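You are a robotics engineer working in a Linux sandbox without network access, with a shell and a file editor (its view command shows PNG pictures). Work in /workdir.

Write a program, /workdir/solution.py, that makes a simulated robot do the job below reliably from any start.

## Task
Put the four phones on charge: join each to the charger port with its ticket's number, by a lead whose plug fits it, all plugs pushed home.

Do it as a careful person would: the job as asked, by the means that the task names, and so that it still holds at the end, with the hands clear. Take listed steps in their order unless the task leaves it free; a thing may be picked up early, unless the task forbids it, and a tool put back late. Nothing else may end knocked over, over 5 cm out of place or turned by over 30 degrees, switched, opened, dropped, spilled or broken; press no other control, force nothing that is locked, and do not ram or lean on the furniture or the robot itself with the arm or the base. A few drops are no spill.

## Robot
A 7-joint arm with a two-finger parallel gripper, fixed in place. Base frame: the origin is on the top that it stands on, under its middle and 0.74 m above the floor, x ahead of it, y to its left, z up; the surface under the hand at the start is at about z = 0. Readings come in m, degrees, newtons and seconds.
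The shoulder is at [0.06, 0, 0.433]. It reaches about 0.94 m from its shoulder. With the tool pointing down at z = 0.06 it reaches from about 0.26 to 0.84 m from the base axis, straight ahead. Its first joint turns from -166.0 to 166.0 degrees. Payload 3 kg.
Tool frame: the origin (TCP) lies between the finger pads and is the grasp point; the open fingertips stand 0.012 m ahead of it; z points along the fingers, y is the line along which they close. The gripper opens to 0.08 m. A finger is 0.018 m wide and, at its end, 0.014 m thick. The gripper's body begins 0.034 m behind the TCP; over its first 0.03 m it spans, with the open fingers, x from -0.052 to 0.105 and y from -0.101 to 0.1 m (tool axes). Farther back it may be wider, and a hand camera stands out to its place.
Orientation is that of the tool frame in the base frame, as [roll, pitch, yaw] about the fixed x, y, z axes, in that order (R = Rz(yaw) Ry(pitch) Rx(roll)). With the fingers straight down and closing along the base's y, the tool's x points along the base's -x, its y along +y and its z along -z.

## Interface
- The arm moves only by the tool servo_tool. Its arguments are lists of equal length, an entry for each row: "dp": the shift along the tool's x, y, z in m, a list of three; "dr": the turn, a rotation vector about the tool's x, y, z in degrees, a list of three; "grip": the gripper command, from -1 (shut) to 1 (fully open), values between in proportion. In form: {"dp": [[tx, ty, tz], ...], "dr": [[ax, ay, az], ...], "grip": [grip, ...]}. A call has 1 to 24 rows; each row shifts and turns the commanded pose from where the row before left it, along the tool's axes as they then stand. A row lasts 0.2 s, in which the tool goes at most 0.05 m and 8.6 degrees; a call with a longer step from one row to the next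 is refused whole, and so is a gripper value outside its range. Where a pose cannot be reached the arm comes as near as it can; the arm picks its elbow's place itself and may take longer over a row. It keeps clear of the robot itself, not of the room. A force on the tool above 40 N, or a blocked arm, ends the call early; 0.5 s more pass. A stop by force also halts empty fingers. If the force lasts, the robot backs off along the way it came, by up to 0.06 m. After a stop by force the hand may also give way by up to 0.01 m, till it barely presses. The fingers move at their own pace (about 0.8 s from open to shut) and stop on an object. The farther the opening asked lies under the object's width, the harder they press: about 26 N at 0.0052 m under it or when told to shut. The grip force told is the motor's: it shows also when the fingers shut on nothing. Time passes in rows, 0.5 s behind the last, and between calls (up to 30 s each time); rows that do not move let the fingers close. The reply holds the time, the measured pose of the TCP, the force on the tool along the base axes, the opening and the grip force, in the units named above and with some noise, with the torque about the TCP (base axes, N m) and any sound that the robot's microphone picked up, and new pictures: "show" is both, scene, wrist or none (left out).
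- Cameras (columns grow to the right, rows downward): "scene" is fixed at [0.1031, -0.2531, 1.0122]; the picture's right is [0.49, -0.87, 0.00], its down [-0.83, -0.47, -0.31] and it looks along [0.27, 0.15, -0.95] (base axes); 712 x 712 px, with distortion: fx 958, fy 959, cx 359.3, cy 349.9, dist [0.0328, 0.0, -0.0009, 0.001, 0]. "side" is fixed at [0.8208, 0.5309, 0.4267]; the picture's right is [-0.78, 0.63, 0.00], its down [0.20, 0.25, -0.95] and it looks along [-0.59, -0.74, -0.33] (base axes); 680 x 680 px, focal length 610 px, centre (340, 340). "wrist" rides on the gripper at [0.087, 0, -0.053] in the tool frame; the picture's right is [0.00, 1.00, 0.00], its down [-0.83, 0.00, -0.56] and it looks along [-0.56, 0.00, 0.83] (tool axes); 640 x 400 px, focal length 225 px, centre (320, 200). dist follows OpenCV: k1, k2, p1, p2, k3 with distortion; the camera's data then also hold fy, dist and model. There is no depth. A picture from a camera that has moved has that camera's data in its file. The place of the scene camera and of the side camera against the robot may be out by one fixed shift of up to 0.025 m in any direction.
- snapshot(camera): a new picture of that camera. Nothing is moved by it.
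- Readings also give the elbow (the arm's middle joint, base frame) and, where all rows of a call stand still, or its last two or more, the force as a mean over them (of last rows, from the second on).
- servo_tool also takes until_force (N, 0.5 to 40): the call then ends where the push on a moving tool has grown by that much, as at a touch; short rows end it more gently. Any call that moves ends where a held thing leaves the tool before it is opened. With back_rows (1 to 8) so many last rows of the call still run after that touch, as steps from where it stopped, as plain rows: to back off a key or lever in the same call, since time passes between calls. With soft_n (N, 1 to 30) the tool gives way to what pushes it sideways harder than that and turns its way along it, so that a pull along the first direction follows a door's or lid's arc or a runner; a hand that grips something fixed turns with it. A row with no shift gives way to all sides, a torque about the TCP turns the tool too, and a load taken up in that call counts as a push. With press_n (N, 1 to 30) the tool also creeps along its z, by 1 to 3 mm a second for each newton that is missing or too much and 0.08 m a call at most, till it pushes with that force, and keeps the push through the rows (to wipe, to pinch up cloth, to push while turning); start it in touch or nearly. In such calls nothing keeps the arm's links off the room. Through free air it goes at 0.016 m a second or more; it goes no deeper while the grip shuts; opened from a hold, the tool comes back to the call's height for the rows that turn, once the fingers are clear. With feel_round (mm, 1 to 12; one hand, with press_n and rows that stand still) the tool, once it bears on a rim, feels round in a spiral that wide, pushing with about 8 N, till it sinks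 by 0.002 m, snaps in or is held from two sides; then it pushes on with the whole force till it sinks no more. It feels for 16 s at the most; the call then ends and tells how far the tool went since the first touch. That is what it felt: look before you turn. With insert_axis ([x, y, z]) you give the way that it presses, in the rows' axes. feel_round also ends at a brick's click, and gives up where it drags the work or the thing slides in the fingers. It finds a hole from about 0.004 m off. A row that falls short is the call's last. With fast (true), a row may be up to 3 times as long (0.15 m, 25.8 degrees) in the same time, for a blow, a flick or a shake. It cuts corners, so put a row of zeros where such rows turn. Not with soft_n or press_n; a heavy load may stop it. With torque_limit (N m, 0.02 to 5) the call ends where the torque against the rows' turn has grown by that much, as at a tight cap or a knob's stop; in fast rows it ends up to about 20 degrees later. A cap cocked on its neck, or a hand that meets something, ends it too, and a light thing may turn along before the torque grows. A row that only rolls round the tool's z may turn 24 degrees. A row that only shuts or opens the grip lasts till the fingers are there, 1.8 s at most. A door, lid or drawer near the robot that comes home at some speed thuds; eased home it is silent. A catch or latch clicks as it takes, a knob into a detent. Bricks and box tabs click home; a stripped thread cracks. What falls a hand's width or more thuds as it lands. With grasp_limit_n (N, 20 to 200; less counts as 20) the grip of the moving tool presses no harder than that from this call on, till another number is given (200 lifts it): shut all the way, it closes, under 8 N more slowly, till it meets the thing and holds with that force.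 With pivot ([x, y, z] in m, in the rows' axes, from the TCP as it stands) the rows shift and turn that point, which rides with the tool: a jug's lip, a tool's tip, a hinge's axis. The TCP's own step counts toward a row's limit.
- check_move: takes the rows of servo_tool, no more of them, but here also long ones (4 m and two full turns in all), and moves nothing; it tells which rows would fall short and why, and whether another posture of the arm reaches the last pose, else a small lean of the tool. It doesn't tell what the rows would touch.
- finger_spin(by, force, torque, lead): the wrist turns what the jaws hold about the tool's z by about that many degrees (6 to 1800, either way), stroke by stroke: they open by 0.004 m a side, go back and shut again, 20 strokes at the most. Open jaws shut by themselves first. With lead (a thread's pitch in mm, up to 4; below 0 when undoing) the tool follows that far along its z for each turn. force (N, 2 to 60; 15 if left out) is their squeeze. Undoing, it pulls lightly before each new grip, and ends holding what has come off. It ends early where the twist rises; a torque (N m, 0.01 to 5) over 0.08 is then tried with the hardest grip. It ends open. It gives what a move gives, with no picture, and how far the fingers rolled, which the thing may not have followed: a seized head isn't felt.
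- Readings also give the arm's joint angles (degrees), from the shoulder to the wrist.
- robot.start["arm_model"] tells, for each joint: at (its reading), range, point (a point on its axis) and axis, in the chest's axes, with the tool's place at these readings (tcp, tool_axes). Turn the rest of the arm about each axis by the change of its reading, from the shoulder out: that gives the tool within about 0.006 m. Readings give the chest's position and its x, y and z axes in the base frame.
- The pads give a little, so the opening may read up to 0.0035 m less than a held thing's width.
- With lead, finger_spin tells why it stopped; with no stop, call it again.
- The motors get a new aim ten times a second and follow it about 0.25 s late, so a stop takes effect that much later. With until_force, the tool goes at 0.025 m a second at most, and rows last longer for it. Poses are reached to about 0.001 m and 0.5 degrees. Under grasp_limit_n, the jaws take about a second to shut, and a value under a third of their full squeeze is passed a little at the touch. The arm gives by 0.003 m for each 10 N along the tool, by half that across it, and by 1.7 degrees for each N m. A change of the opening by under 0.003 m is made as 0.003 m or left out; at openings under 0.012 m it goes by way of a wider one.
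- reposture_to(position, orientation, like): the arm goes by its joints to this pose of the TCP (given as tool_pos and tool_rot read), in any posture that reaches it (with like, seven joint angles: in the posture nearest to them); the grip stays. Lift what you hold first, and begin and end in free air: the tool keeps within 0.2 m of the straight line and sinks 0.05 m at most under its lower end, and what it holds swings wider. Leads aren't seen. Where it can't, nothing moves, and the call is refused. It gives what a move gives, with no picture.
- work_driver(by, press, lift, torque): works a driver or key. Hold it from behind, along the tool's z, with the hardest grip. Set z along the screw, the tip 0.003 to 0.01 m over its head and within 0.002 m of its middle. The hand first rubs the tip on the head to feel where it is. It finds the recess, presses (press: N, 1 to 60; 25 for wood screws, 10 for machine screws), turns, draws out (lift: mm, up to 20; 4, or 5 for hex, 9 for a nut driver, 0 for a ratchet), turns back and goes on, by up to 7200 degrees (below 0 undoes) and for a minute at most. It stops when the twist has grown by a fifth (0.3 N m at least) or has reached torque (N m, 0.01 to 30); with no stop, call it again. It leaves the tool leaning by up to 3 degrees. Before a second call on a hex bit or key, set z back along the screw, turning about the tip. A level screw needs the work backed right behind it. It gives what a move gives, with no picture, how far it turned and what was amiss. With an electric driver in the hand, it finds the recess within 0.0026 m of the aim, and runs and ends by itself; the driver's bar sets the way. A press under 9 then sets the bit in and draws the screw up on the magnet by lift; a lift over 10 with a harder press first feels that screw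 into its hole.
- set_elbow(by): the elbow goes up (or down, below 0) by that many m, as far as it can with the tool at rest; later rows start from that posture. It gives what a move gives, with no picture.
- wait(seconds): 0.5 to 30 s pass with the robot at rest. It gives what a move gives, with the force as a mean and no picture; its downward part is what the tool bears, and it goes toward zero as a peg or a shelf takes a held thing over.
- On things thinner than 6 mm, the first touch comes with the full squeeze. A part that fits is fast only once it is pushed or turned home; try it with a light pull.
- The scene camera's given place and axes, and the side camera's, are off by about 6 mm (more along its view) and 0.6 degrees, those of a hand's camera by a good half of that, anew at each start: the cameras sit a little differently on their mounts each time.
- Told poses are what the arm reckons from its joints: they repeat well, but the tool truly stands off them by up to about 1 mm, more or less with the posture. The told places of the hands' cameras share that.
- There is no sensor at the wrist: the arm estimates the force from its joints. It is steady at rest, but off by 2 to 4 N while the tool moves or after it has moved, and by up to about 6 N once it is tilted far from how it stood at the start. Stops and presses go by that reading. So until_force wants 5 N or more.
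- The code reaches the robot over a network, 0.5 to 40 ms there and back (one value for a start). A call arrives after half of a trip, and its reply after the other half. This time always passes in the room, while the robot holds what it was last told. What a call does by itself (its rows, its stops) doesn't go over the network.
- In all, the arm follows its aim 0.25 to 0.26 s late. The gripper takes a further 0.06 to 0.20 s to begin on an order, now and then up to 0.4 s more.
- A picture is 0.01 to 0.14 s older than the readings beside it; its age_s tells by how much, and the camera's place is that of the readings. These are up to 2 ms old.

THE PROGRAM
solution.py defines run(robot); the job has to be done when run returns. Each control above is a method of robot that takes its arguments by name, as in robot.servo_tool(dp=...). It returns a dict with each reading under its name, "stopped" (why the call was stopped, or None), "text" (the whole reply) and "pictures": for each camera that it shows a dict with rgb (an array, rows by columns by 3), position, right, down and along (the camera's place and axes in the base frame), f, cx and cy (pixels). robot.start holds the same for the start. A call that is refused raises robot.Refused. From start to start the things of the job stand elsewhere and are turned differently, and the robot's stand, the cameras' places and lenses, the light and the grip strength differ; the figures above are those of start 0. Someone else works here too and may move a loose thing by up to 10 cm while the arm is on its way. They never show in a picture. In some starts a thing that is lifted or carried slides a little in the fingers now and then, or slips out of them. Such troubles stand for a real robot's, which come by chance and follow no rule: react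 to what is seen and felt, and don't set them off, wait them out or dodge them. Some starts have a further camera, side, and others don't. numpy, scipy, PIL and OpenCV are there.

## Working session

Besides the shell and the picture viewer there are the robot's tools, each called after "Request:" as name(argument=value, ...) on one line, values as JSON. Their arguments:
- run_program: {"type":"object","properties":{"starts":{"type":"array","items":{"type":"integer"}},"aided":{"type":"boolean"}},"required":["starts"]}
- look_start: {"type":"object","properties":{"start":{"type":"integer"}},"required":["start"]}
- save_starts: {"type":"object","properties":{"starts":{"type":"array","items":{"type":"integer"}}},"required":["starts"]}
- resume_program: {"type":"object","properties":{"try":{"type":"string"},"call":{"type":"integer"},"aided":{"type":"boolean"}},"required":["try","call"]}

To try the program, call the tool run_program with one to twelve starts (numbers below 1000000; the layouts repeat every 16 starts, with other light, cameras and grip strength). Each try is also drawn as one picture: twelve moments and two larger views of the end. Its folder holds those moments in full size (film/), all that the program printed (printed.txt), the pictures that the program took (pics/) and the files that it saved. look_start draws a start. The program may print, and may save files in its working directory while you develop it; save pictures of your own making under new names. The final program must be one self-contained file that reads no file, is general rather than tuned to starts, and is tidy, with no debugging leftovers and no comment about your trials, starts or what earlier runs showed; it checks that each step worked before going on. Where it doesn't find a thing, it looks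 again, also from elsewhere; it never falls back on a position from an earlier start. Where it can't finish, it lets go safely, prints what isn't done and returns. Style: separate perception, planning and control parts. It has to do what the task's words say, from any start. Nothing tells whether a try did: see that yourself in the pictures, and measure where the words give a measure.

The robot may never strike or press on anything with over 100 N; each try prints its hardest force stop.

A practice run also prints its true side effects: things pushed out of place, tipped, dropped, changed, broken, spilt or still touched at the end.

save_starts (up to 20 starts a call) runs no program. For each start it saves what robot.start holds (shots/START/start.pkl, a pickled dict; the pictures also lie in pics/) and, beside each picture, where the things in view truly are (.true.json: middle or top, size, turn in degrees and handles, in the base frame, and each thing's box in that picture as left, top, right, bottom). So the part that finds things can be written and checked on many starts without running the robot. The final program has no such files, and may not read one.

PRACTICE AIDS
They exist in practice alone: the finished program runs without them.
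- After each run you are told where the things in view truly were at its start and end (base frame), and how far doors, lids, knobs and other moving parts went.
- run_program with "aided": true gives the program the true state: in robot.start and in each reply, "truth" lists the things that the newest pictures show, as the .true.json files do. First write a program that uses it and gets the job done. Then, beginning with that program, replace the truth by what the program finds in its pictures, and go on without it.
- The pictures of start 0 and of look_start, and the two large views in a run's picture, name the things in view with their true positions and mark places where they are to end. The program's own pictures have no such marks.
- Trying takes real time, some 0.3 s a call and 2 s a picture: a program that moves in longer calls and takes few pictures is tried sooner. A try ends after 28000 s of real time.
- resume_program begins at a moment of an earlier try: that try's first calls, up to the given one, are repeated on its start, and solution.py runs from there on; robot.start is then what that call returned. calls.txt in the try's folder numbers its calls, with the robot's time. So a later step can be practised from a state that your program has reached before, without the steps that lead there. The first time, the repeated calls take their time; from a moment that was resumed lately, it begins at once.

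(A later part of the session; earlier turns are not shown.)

View /workdir/dbg/scenes0.png

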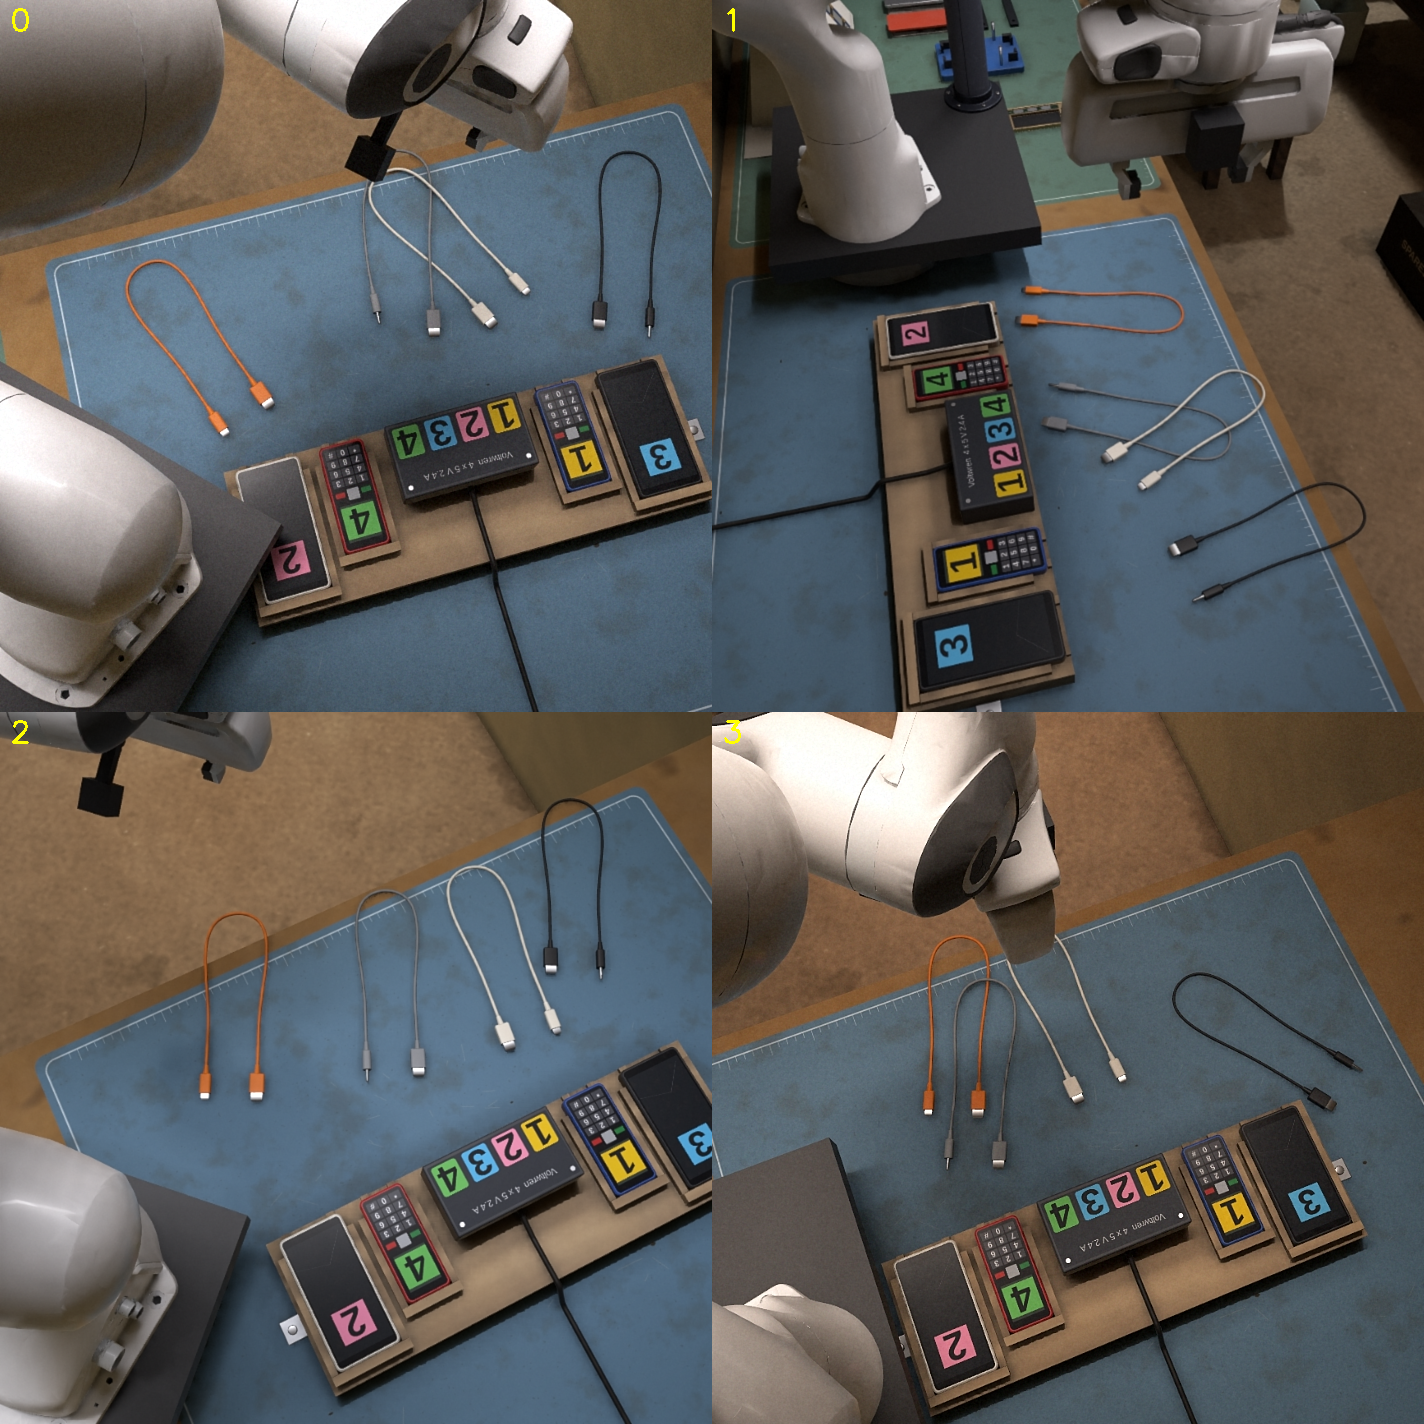

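View /workdir/dbg/scenes1.png

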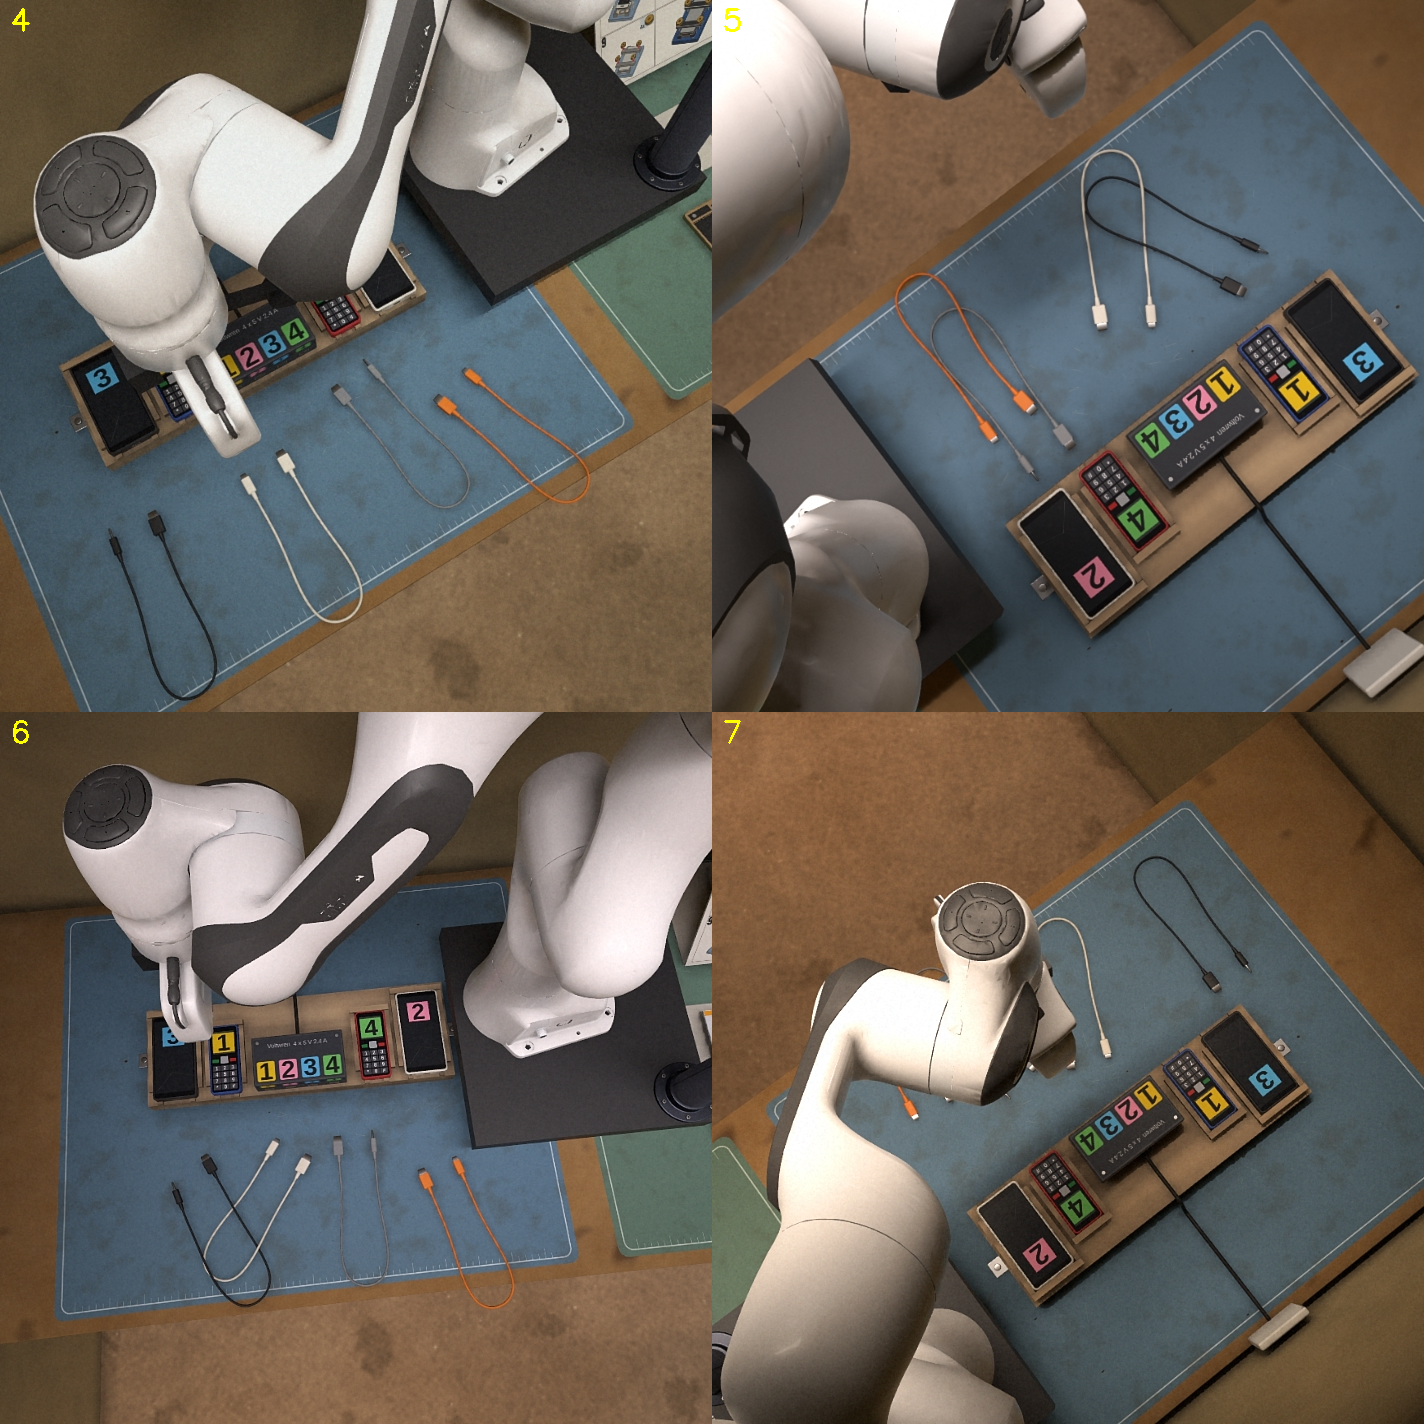

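View /workdir/dbg/scenes2.png

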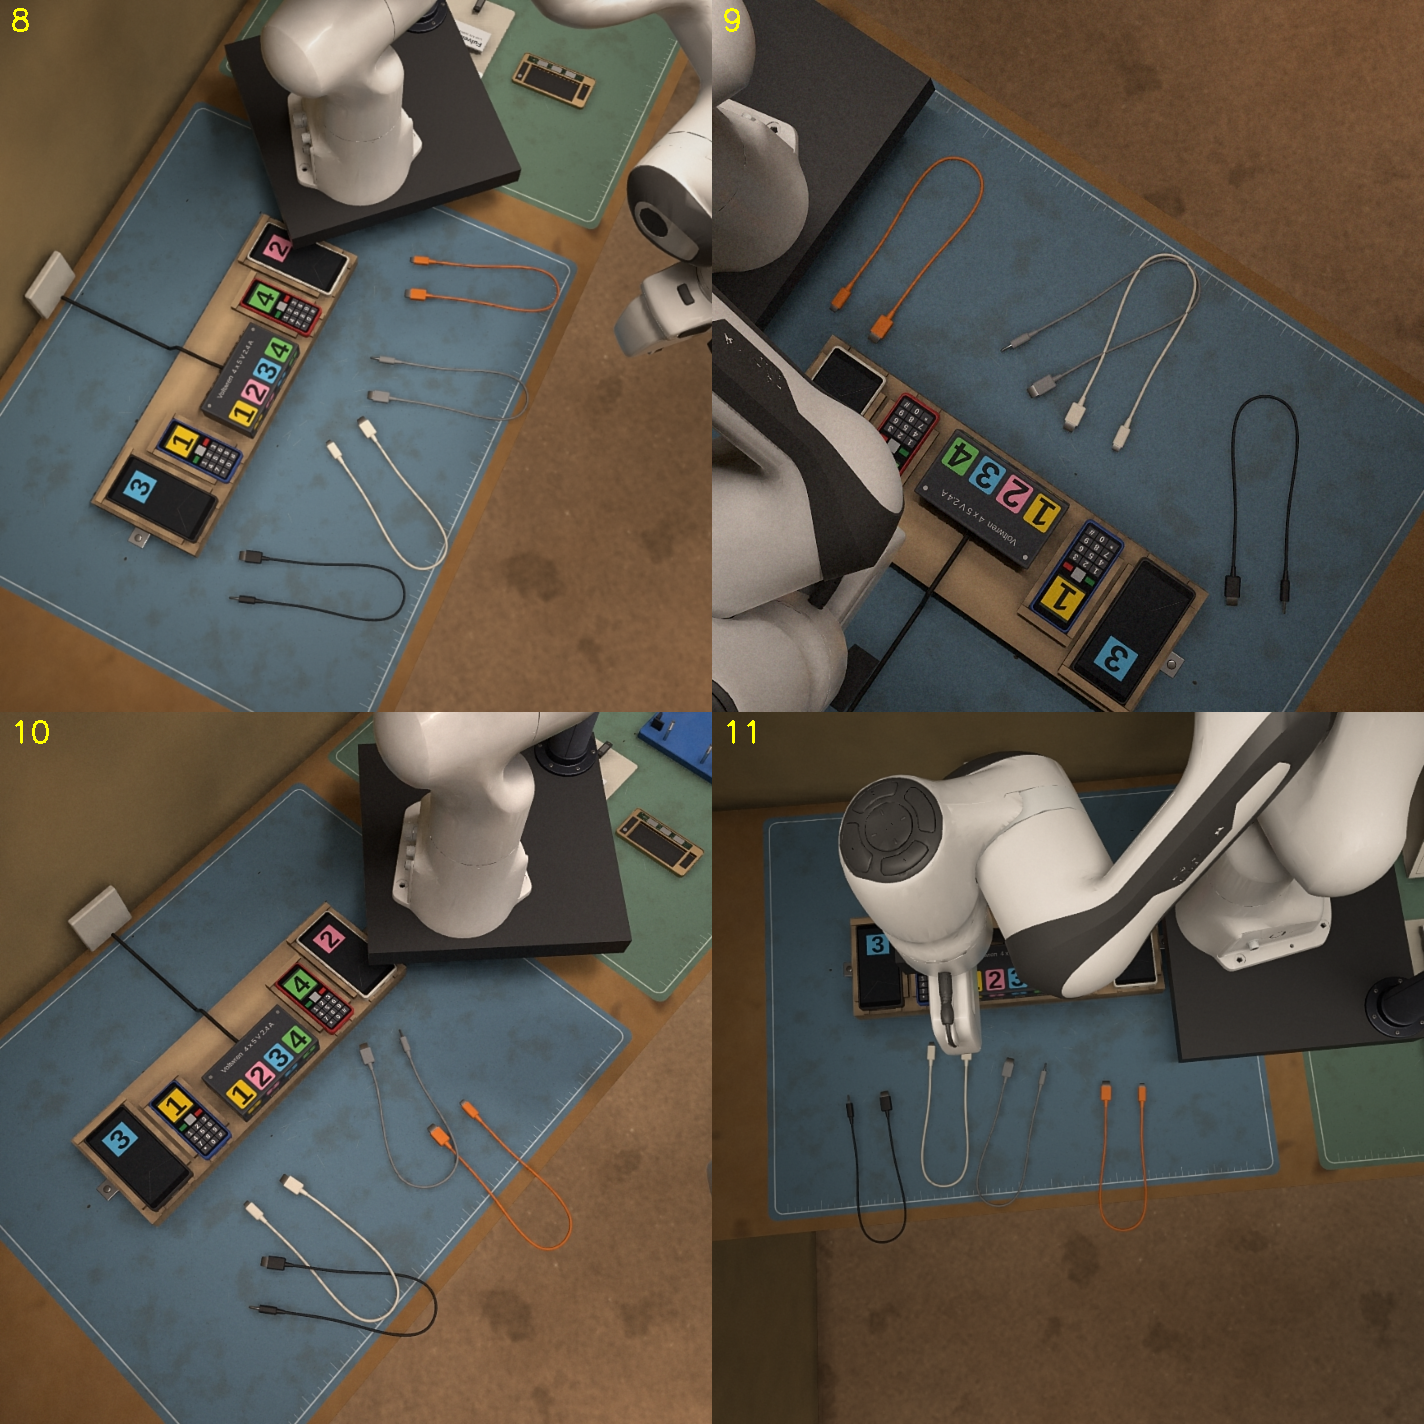

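View /workdir/dbg/scenes3.png

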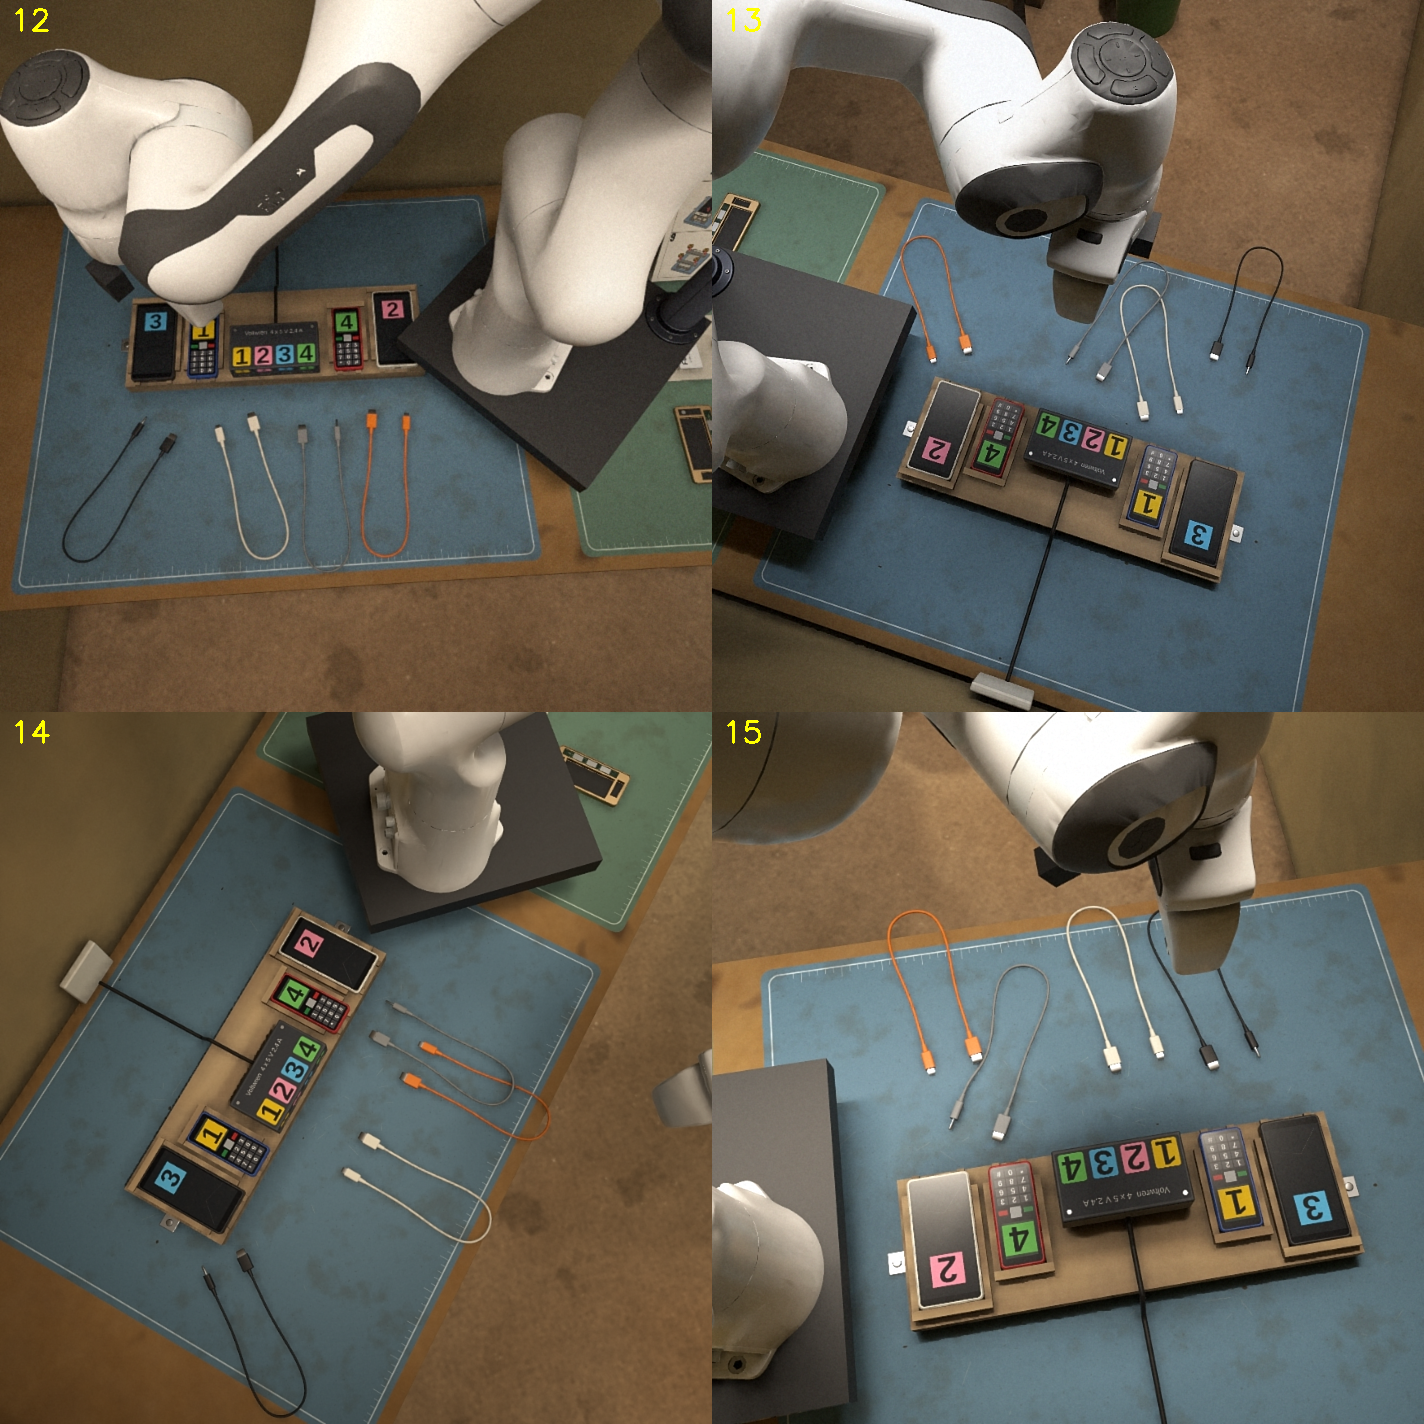

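```bash
cd /workdir; python3 -c "
import json, numpy as np
for i in range(16):
    th={}
    for c in ['scene','wrist','side']:
        for t in json.load(open(f'shots/{i}/pics/000_{c}.true.json'))['things']: th[t['name']]=t
    if i==0 or i==5: print(list(th))
    print(i)
    for n,t in sorted(th.items()):
        if 'lead' in n: continue
        print('    ',n,t['centre'],t.get('yaw'),t.get('tilt'), t.get('size') if i==5 else '')
" | awk 'NR<30 || /phone/ || /^[0-9]/' | cut -c1-400
```

```text
['black charging lead', 'black wide plug', 'black round plug', 'white charging lead', 'white wide plug', 'white flat plug', 'grey charging lead', 'grey wide plug', 'grey round plug', 'orange charging lead', 'orange wide plug', 'orange flat plug', 'blue customer phone', 'red customer phone', 'black customer phone']
0
     black customer phone [0.427, -0.404, 0.035] 135.0 0 
     black round plug [0.553, -0.359, 0.004] 112.0 90 
     black wide plug [0.534, -0.306, 0.004] 112.0 90 
     blue customer phone [0.38, -0.339, 0.035] 135.0 0 
     grey round plug [0.416, -0.084, 0.004] 130.0 90 
     grey wide plug [0.434, -0.148, 0.005] 122.0 89 
     orange flat plug [0.214, 0.001, 0.004] 155.0 90 
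     orange wide plug [0.265, -0.024, 0.004] 155.0 90 
     red customer phone [0.213, -0.172, 0.035] 135.0 0 
     white flat plug [0.52, -0.21, 0.004] 159.0 90 
     white wide plug [0.467, -0.193, 0.004] 159.0 90 
1
     black round plug [0.629, 0.298, 0.004] -169.0 90 
     black wide plug [0.573, 0.289, 0.004] -169.0 90 
     blue customer phone [0.558, 0.079, 0.035] 180.0 0 
     grey round plug [0.339, 0.206, 0.004] 157.0 90 
     grey wide plug [0.392, 0.186, 0.004] 154.0 90 
     orange flat plug [0.168, 0.2, 0.004] 164.0 90 
     orange wide plug [0.222, 0.183, 0.004] 164.0 90 
     red customer phone [0.322, 0.079, 0.035] 180.0 0 
     white flat plug [0.488, 0.275, 0.004] -155.0 88 
     white wide plug [0.444, 0.245, 0.005] -158.0 88 
2
     black round plug [0.551, -0.392, 0.004] 106.0 90 
     black wide plug [0.538, -0.338, 0.004] 106.0 90 
     grey round plug [0.354, -0.18, 0.004] 110.0 90 
     grey wide plug [0.376, -0.232, 0.004] 110.0 90 
3
     blue customer phone [0.508, 0.029, 0.035] 180.0 0 
     red customer phone [0.272, 0.029, 0.035] 180.0 0 
     white customer phone [0.193, 0.016, 0.035] 180.0 0 
4
     black customer phone [0.637, 0.066, 0.035] 180.0 0 
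     blue customer phone [0.558, 0.079, 0.035] 180.0 0 
     red customer phone [0.322, 0.079, 0.035] 180.0 0 
     white customer phone [0.243, 0.066, 0.035] 180.0 0 
5
6
     black customer phone [0.587, 0.016, 0.035] 180.0 0 
     blue customer phone [0.508, 0.029, 0.035] 180.0 0 
     red customer phone [0.272, 0.029, 0.035] 180.0 0 
     white customer phone [0.193, 0.016, 0.035] 180.0 0 
7
     blue customer phone [0.558, 0.079, 0.035] 180.0 0 
     red customer phone [0.322, 0.079, 0.035] 180.0 0 
     white customer phone [0.243, 0.066, 0.035] 180.0 0 
8
9
     black customer phone [0.637, -0.134, 0.035] 180.0 0 
     blue customer phone [0.558, -0.121, 0.035] 180.0 0 
     red customer phone [0.322, -0.121, 0.035] 180.0 0 
     white customer phone [0.243, -0.134, 0.035] 180.0 0 
10
11
     black customer phone [0.587, 0.016, 0.035] 180.0 0 
     blue customer phone [0.508, 0.029, 0.035] 180.0 0 
     red customer phone [0.272, 0.029, 0.035] 180.0 0 
     white customer phone [0.193, 0.016, 0.035] 180.0 0 
12
     black customer phone [0.391, -0.439, 0.035] 135.0 0 
     blue customer phone [0.345, -0.374, 0.035] 135.0 0 
     red customer phone [0.178, -0.207, 0.035] 135.0 0 
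     white customer phone [0.112, -0.16, 0.035] 135.0 0 
13
     black customer phone [0.637, 0.066, 0.035] 180.0 0 
     blue customer phone [0.558, 0.079, 0.035] 180.0 0 
     red customer phone [0.322, 0.079, 0.035] 180.0 0 
     white customer phone [0.243, 0.066, 0.035] 180.0 0 
14
15
     black customer phone [0.637, 0.016, 0.035] 180.0 0 
     blue customer phone [0.558, 0.029, 0.035] 180.0 0 
     red customer phone [0.322, 0.029, 0.035] 180.0 0 
     white customer phone [0.243, 0.016, 0.035] 180.0 0 
```

```bash
cd /workdir; python3 -c "
import pickle, numpy as np, cv2
ims=[]
for i in [1,3,5,8,9,14]:
    s=pickle.load(open(f'shots/{i}/start.pkl','rb'))
    im=s['pictures']['side']['rgb'][100:580,:,::-1].copy()
    cv2.putText(im,str(i),(10,30),0,1,(0,255,255),2)
    ims.append(im)
cv2.imwrite(f'dbg/sides.png',np.vstack([np.hstack(ims[:2]),np.hstack(ims[2:4]),np.hstack(ims[4:])]))
"
```

```text
(no output)
```

View /workdir/dbg/sides.png

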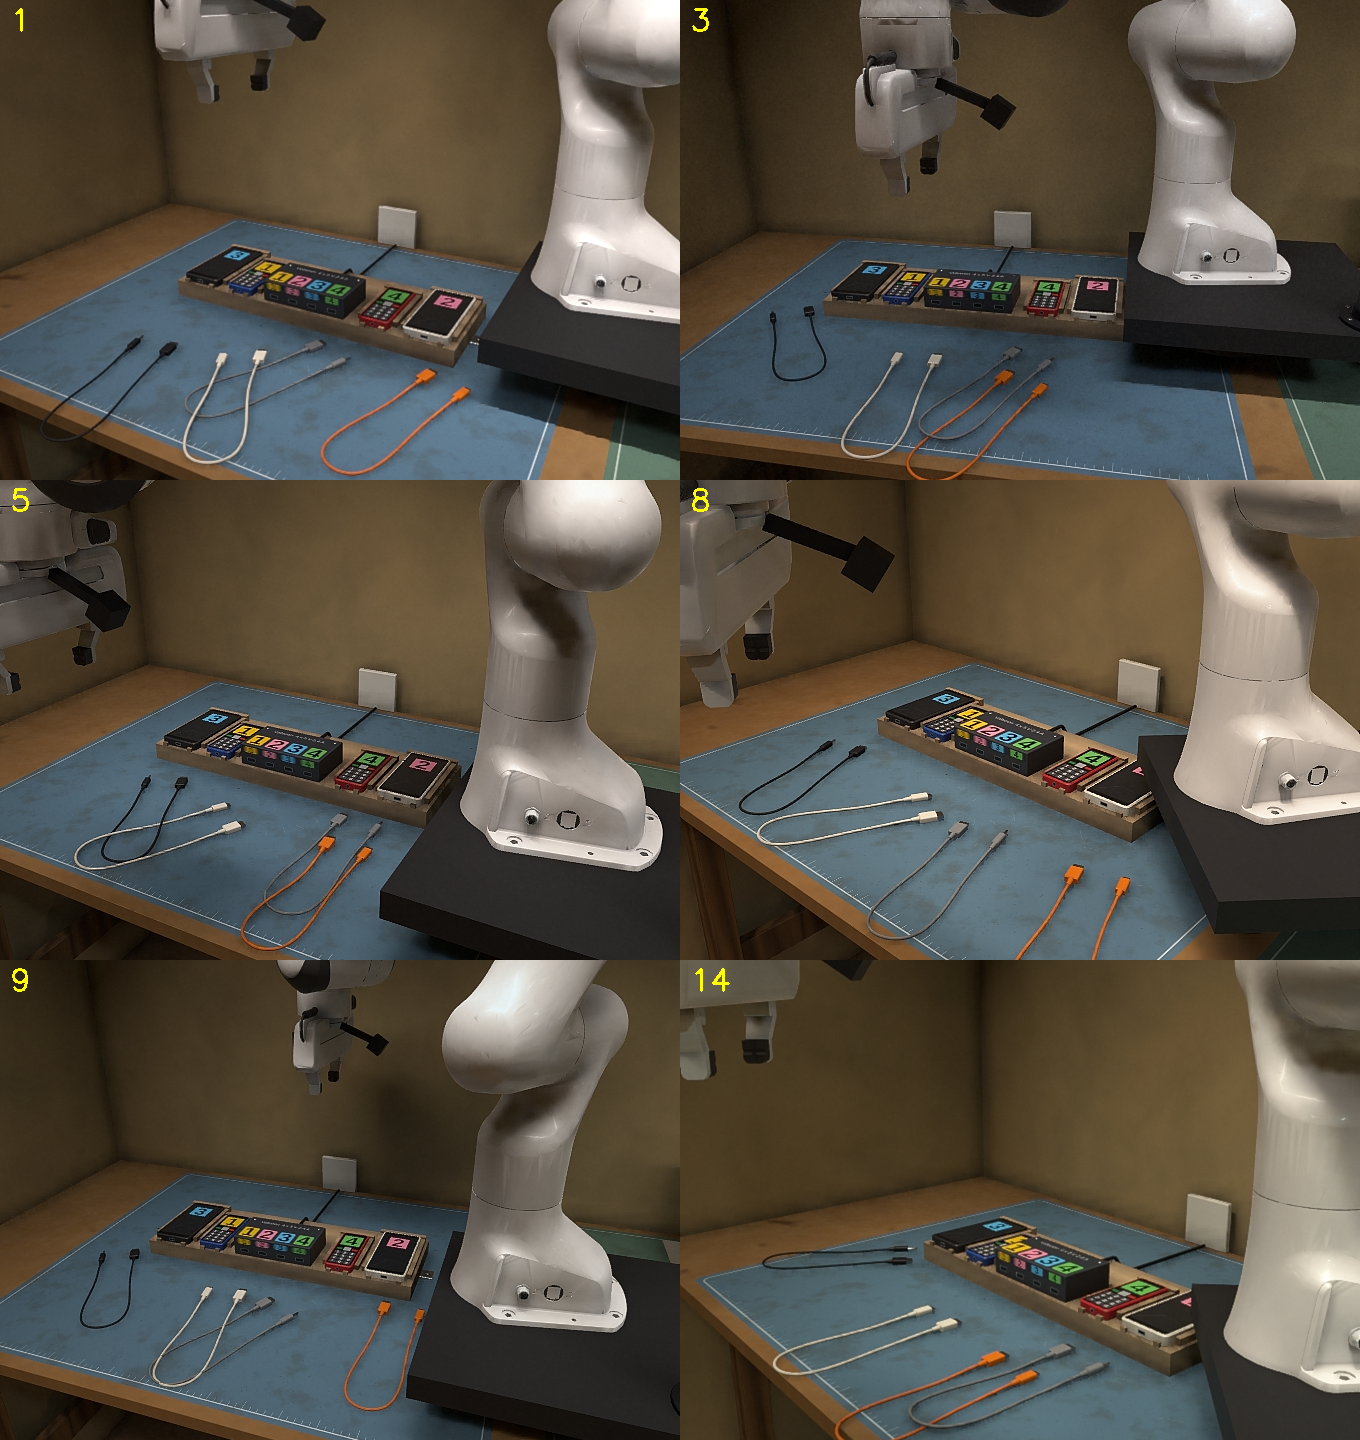

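```bash
cd /workdir; cat > truthlib.py <<'E'
import json, numpy as np
def truth(i):
    th={}
    for c in ['scene','wrist','side']:
        try:
            for t in json.load(open(f'shots/{i}/pics/000_{c}.true.json'))['things']: th[t['name']]=t
        except FileNotFoundError: pass
    return th
E
python3 -c "
from truthlib import *
for i in range(16):
    th=truth(i)
    ph={n.split()[0]:t for n,t in th.items() if 'phone' in n}
    print(i,{k:(v['centre'][:2],v['yaw']) for k,v in ph.items()})
    s=''
    for n,t in sorted(th.items()):
        if 'plug' in n: s+=f\" {n.split()[0][:2]}-{n.split()[1][0]}({t['centre'][0]:.3f},{t['centre'][1]:.3f},{t['yaw']:.0f},{t['tilt']})\"
    print('   ',s)
print(sorted(set(n for i in range(16) for n in truth(i))))
"
```

```text
0 {'blue': ([0.38, -0.339], 135.0), 'red': ([0.213, -0.172], 135.0), 'black': ([0.427, -0.404], 135.0)}
     bl-r(0.553,-0.359,112,90) bl-w(0.534,-0.306,112,90) gr-r(0.416,-0.084,130,90) gr-w(0.434,-0.148,122,89) or-f(0.214,0.001,155,90) or-w(0.265,-0.024,155,90) wh-f(0.520,-0.210,159,90) wh-w(0.467,-0.193,159,90)
1 {'red': ([0.322, 0.079], 180.0), 'blue': ([0.558, 0.079], 180.0)}
     bl-r(0.629,0.298,-169,90) bl-w(0.573,0.289,-169,90) gr-r(0.339,0.206,157,90) gr-w(0.392,0.186,154,90) or-f(0.168,0.200,164,90) or-w(0.222,0.183,164,90) wh-f(0.488,0.275,-155,88) wh-w(0.444,0.245,-158,88)
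2 {}
     bl-r(0.551,-0.392,106,90) bl-w(0.538,-0.338,106,90) gr-r(0.354,-0.180,110,90) gr-w(0.376,-0.232,110,90) or-f(0.277,-0.021,109,90) or-w(0.294,-0.074,109,90) wh-f(0.468,-0.358,126,90) wh-w(0.434,-0.313,126,90)
3 {'red': ([0.272, 0.029], 180.0), 'blue': ([0.508, 0.029], 180.0), 'white': ([0.193, 0.016], 180.0)}
     bl-r(0.709,0.117,-146,90) bl-w(0.661,0.088,-146,90) gr-r(0.252,0.184,156,90) gr-w(0.304,0.163,156,90) or-f(0.250,0.249,158,90) or-w(0.302,0.227,158,90) wh-f(0.462,0.206,-177,90) wh-w(0.406,0.202,-177,90)
4 {'blue': ([0.558, 0.079], 180.0), 'black': ([0.637, 0.066], 180.0), 'red': ([0.322, 0.079], 180.0), 'white': ([0.243, 0.066], 180.0)}
     bl-r(0.717,0.229,176,90) bl-w(0.662,0.235,176,90) gr-r(0.316,0.196,-171,90) gr-w(0.371,0.207,-171,90) or-f(0.202,0.274,-163,90) or-w(0.256,0.290,-163,90) wh-f(0.537,0.250,-179,90) wh-w(0.481,0.248,-179,90)
5 {}
     bl-r(0.635,0.020,-154,90) bl-w(0.584,-0.002,-155,90) gr-r(0.257,-0.022,179,90) gr-w(0.313,-0.018,178,90) or-f(0.245,0.042,178,90) or-w(0.300,0.042,-175,90) wh-f(0.488,0.031,146,90) wh-w(0.438,0.068,152,90)
6 {'blue': ([0.508, 0.029], 180.0), 'black': ([0.587, 0.016], 180.0), 'red': ([0.272, 0.029], 180.0), 'white': ([0.193, 0.016], 180.0)}
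     bl-r(0.597,0.229,-161,90) bl-w(0.545,0.190,-153,89) gr-r(0.288,0.183,179,90) gr-w(0.344,0.184,179,90) or-f(0.159,0.234,-164,90) or-w(0.213,0.248,-164,90) wh-f(0.448,0.174,145,90) wh-w(0.402,0.205,146,90)
7 {'red': ([0.322, 0.079], 180.0), 'white': ([0.243, 0.066], 180.0), 'blue': ([0.558, 0.079], 180.0)}
     bl-r(0.733,0.191,178,90) bl-w(0.677,0.196,178,90) gr-r(0.337,0.255,-173,90) gr-w(0.393,0.264,-173,90) or-f(0.219,0.310,173,90) or-w(0.274,0.302,173,90) wh-f(0.495,0.212,157,90) wh-w(0.444,0.233,157,90)
8 {}
     bl-r(0.584,-0.338,155,90) bl-w(0.535,-0.311,155,90) gr-r(0.327,-0.051,152,90) gr-w(0.378,-0.075,152,90) or-f(0.196,0.053,155,90) or-w(0.246,0.028,155,90) wh-f(0.433,-0.163,105,90) wh-w(0.417,-0.109,105,90)
9 {'red': ([0.322, -0.121], 180.0), 'white': ([0.243, -0.134], 180.0), 'blue': ([0.558, -0.121], 180.0), 'black': ([0.637, -0.134], 180.0)}
     bl-r(0.753,-0.014,-150,90) bl-w(0.704,-0.040,-150,90) gr-r(0.365,0.048,153,90) gr-w(0.416,0.025,154,90) or-f(0.175,-0.021,179,90) or-w(0.231,-0.023,179,90) wh-f(0.516,0.027,-171,90) wh-w(0.461,0.018,-173,90)
10 {}
     bl-r(0.584,-0.278,170,90) bl-w(0.529,-0.265,170,88) gr-r(0.239,-0.084,105,90) gr-w(0.256,-0.137,105,90) or-f(0.341,0.000,129,90) or-w(0.375,-0.045,129,90) wh-f(0.464,-0.292,135,90) wh-w(0.432,-0.242,144,90)
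11 {'blue': ([0.508, 0.029], 180.0), 'red': ([0.272, 0.029], 180.0), 'black': ([0.587, 0.016], 180.0), 'white': ([0.193, 0.016], 180.0)}
     bl-r(0.652,0.232,-175,90) bl-w(0.596,0.229,-175,90) gr-r(0.350,0.208,162,90) gr-w(0.404,0.193,162,90) or-f(0.198,0.251,173,90) or-w(0.254,0.244,173,90) wh-f(0.522,0.156,174,90) wh-w(0.466,0.160,174,90)
12 {'blue': ([0.345, -0.374], 135.0), 'black': ([0.391, -0.439], 135.0), 'red': ([0.178, -0.207], 135.0), 'white': ([0.112, -0.16], 135.0)}
     bl-r(0.508,-0.361,104,90) bl-w(0.496,-0.306,104,90) gr-r(0.301,-0.118,136,90) gr-w(0.343,-0.155,136,90) or-f(0.217,-0.044,128,90) or-w(0.251,-0.089,128,90) wh-f(0.429,-0.255,150,90) wh-w(0.380,-0.228,150,90)
13 {'red': ([0.322, 0.079], 180.0), 'blue': ([0.558, 0.079], 180.0), 'white': ([0.243, 0.066], 180.0), 'black': ([0.637, 0.066], 180.0)}
     bl-r(0.658,0.317,176,90) bl-w(0.602,0.323,176,90) gr-r(0.386,0.247,165,90) gr-w(0.442,0.235,166,89) or-f(0.169,0.180,-144,90) or-w(0.216,0.212,-144,90) wh-f(0.565,0.219,-154,90) wh-w(0.516,0.193,-154,90)
14 {}
     bl-r(0.553,-0.488,101,90) bl-w(0.545,-0.432,101,90) gr-r(0.248,-0.115,134,90) gr-w(0.289,-0.153,134,90) or-f(0.323,-0.088,136,90) or-w(0.362,-0.128,136,90) wh-f(0.471,-0.252,134,90) wh-w(0.431,-0.212,134,90)
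15 {'blue': ([0.558, 0.029], 180.0), 'black': ([0.637, 0.016], 180.0), 'red': ([0.322, 0.029], 180.0), 'white': ([0.243, 0.016], 180.0)}
     bl-r(0.630,0.195,-169,90) bl-w(0.575,0.187,-169,90) gr-r(0.269,0.166,153,90) gr-w(0.320,0.142,153,90) or-f(0.243,0.237,-171,90) or-w(0.299,0.244,-171,90) wh-f(0.516,0.212,-174,90) wh-w(0.461,0.204,-174,90)
['black charging lead', 'black customer phone', 'black round plug', 'black wide plug', 'blue customer phone', 'grey charging lead', 'grey round plug', 'grey wide plug', 'orange charging lead', 'orange flat plug', 'orange wide plug', 'red customer phone', 'white charging lead', 'white customer phone', 'white flat plug', 'white wide plug']
```

```bash
cd /workdir; python3 -c "
import pickle, numpy as np, cv2
s=pickle.load(open(f'shots/8/start.pkl','rb'))
im=s['pictures']['side']['rgb'][:,:,::-1]
a=cv2.resize(im[290:470,180:500],None,fx=4,fy=4,interpolation=cv2.INTER_CUBIC)
a=(255*(a/255.)**0.7).astype(np.uint8)
s=pickle.load(open(f'shots/3/start.pkl','rb'))
im=s['pictures']['side']['rgb'][:,:,::-1]
b=cv2.resize(im[350:450,130:450],None,fx=4,fy=4,interpolation=cv2.INTER_CUBIC)
b=(255*(b/255.)**0.7).astype(np.uint8)
cv2.imwrite('dbg/a.png',np.vstack([a,b]))
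"
```

```text
(no output)
```

View /workdir/dbg/a.png

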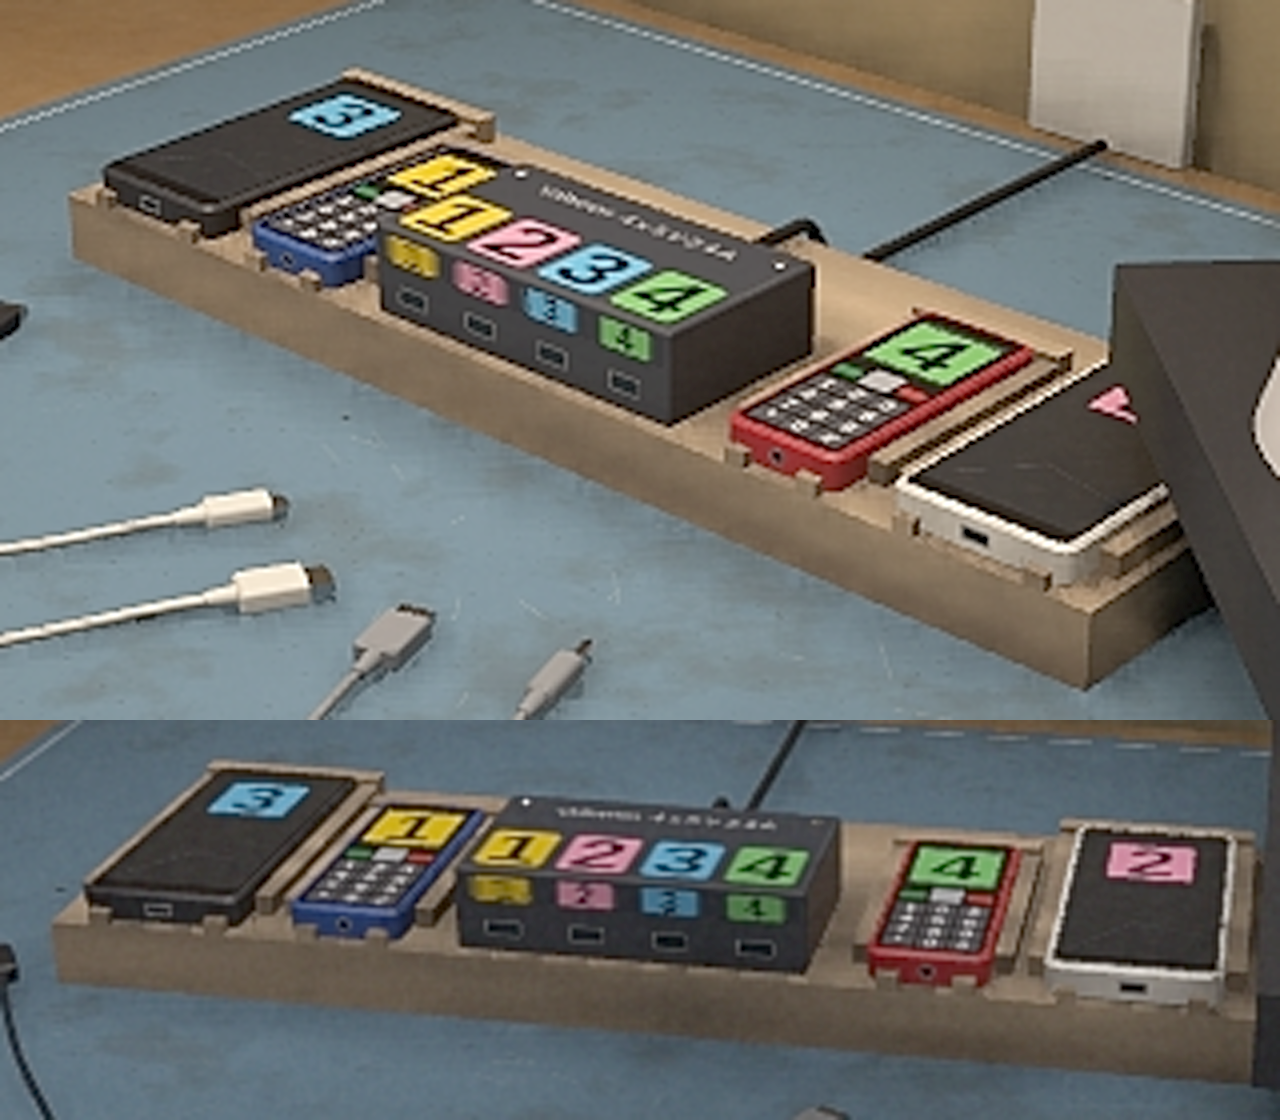

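```bash
cd /workdir; cat > camlib.py <<'E'
import numpy as np, cv2, pickle
class Cam:
    def __init__(s,p):
        s.rgb=p.get('rgb'); s.pos=np.array(p['position'],float)
        R=np.array([p['right'],p['down'],p['along']],float)
        u,_,vt=np.linalg.svd(R); s.R=u@vt
        s.K=np.array([[p['f'],0,p['cx']],[0,p.get('fy',p['f']),p['cy']],[0,0,1.]])
        s.d=np.array(p.get('dist',[0,0,0,0,0]),float)
    def proj(s,P):
        P=np.asarray(P,float); q=(P.reshape(-1,3)-s.pos)@s.R.T
        x=q[:,0]/q[:,2]; y=q[:,1]/q[:,2]; r2=x*x+y*y; k1,k2,p1,p2,k3=s.d
        g=1+k1*r2+k2*r2**2+k3*r2**3
        xd=x*g+2*p1*x*y+p2*(r2+2*x*x); yd=y*g+p1*(r2+2*y*y)+2*p2*x*y
        return np.stack([s.K[0,0]*xd+s.K[0,2],s.K[1,1]*yd+s.K[1,2]],-1).reshape(P.shape[:-1]+(2,))
    def ray(s,uv):
        q=cv2.undistortPoints(np.array(uv,float).reshape(-1,1,2),s.K,s.d).reshape(-1,2)
        d=np.c_[q,np.ones(len(q))]@s.R
        return (d/np.linalg.norm(d,axis=1)[:,None]).squeeze()
    def onz(s,uv,z):
        d=s.ray(uv); return s.pos+d*((z-s.pos[2])/d[...,2])[...,None]
def tri(cs,uvs):
    A=np.zeros((3,3));b=np.zeros(3)
    for c,uv in zip(cs,uvs):
        d=c.ray(uv);M=np.eye(3)-np.outer(d,d);A+=M;b+=M@c.pos
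    return np.linalg.solve(A,b)
def start(i): return pickle.load(open(f'shots/{i}/start.pkl','rb'))
def ortho(c,x0,x1,y0,y1,z,res):
    xs=np.arange(x0,x1,res);ys=np.arange(y1,y0,-res)
    X,Y=np.meshgrid(xs,ys);uv=c.proj(np.stack([X,Y,np.full_like(X,z)],-1)).astype(np.float32)
    return cv2.remap(c.rgb,uv[...,0],uv[...,1],cv2.INTER_CUBIC)
E
python3 -c "
from camlib import *
np.set_printoptions(precision=3,suppress=True)
s=start(1);a=Cam(s['pictures']['scene']);b=Cam(s['pictures']['side'])
print(tri([a,b],[(1041-712,227),(478,339+100)]), tri([a,b],[(1041-712,245),(478,365+100)]))
for z in [0.1]:
  print(a.onz([(1041-712,227),(770-712,263),(773-712,108)],z))
s=start(8);a=Cam(s['pictures']['scene']);b=Cam(s['pictures']['side'])
print(a.onz([(293,240),(520,170),(226,43)],0.1))
print(tri([a,b],[(520,170),(1217-680,902-480+100)]),tri([a,b],[(293,240),(1138-680,737-480+100)]))
print(b.onz([(1217-680,902-480+100)],0.1), b.ray((1217-680,935-480+100)))
s=start(4);a=Cam(s['pictures']['scene'])
print(a.onz([(492,296),(405,182),(706,178),(567,22)],0.1))
ims=[]
for i in [3,12,8,5]:
    s=start(i);a=Cam(s['pictures']['scene'])
    im=ortho(a,-0.1,0.6,-0.35,0.35,0.035,0.001)[:,:,::-1].copy()
    P=lambda x,y:(int((x+0.1)*1000),int((0.35-y)*1000))
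    cv2.rectangle(im,P(-0.1,0.17),P(0.16,-0.17),(0,0,255),1); cv2.circle(im,P(0.06,0),3,(0,0,255),-1)
    cv2.putText(im,str(i),(10,30),0,1,(0,255,255),2)
    ims.append(im)
cv2.imwrite('dbg/a.png',np.vstack([np.hstack(ims[:2]),np.hstack(ims[2:])]))
"
```

```text
[0.132 0.216 0.097] [0.129 0.216 0.062]
[[ 0.137  0.216  0.1  ]
 [ 0.127 -0.128  0.1  ]
 [-0.211 -0.128  0.1  ]]
[[ 0.142 -0.135  0.1  ]
 [ 0.143  0.205  0.1  ]
 [-0.204 -0.13   0.1  ]]
[0.147 0.204 0.102] [ 0.146 -0.136  0.102]
[0.147 0.202 0.1  ] [-0.279 -0.743 -0.608]
[[ 0.135  0.21   0.1  ]
 [ 0.142  0.009  0.1  ]
 [-0.211  0.211  0.1  ]
 [-0.207 -0.103  0.1  ]]
```

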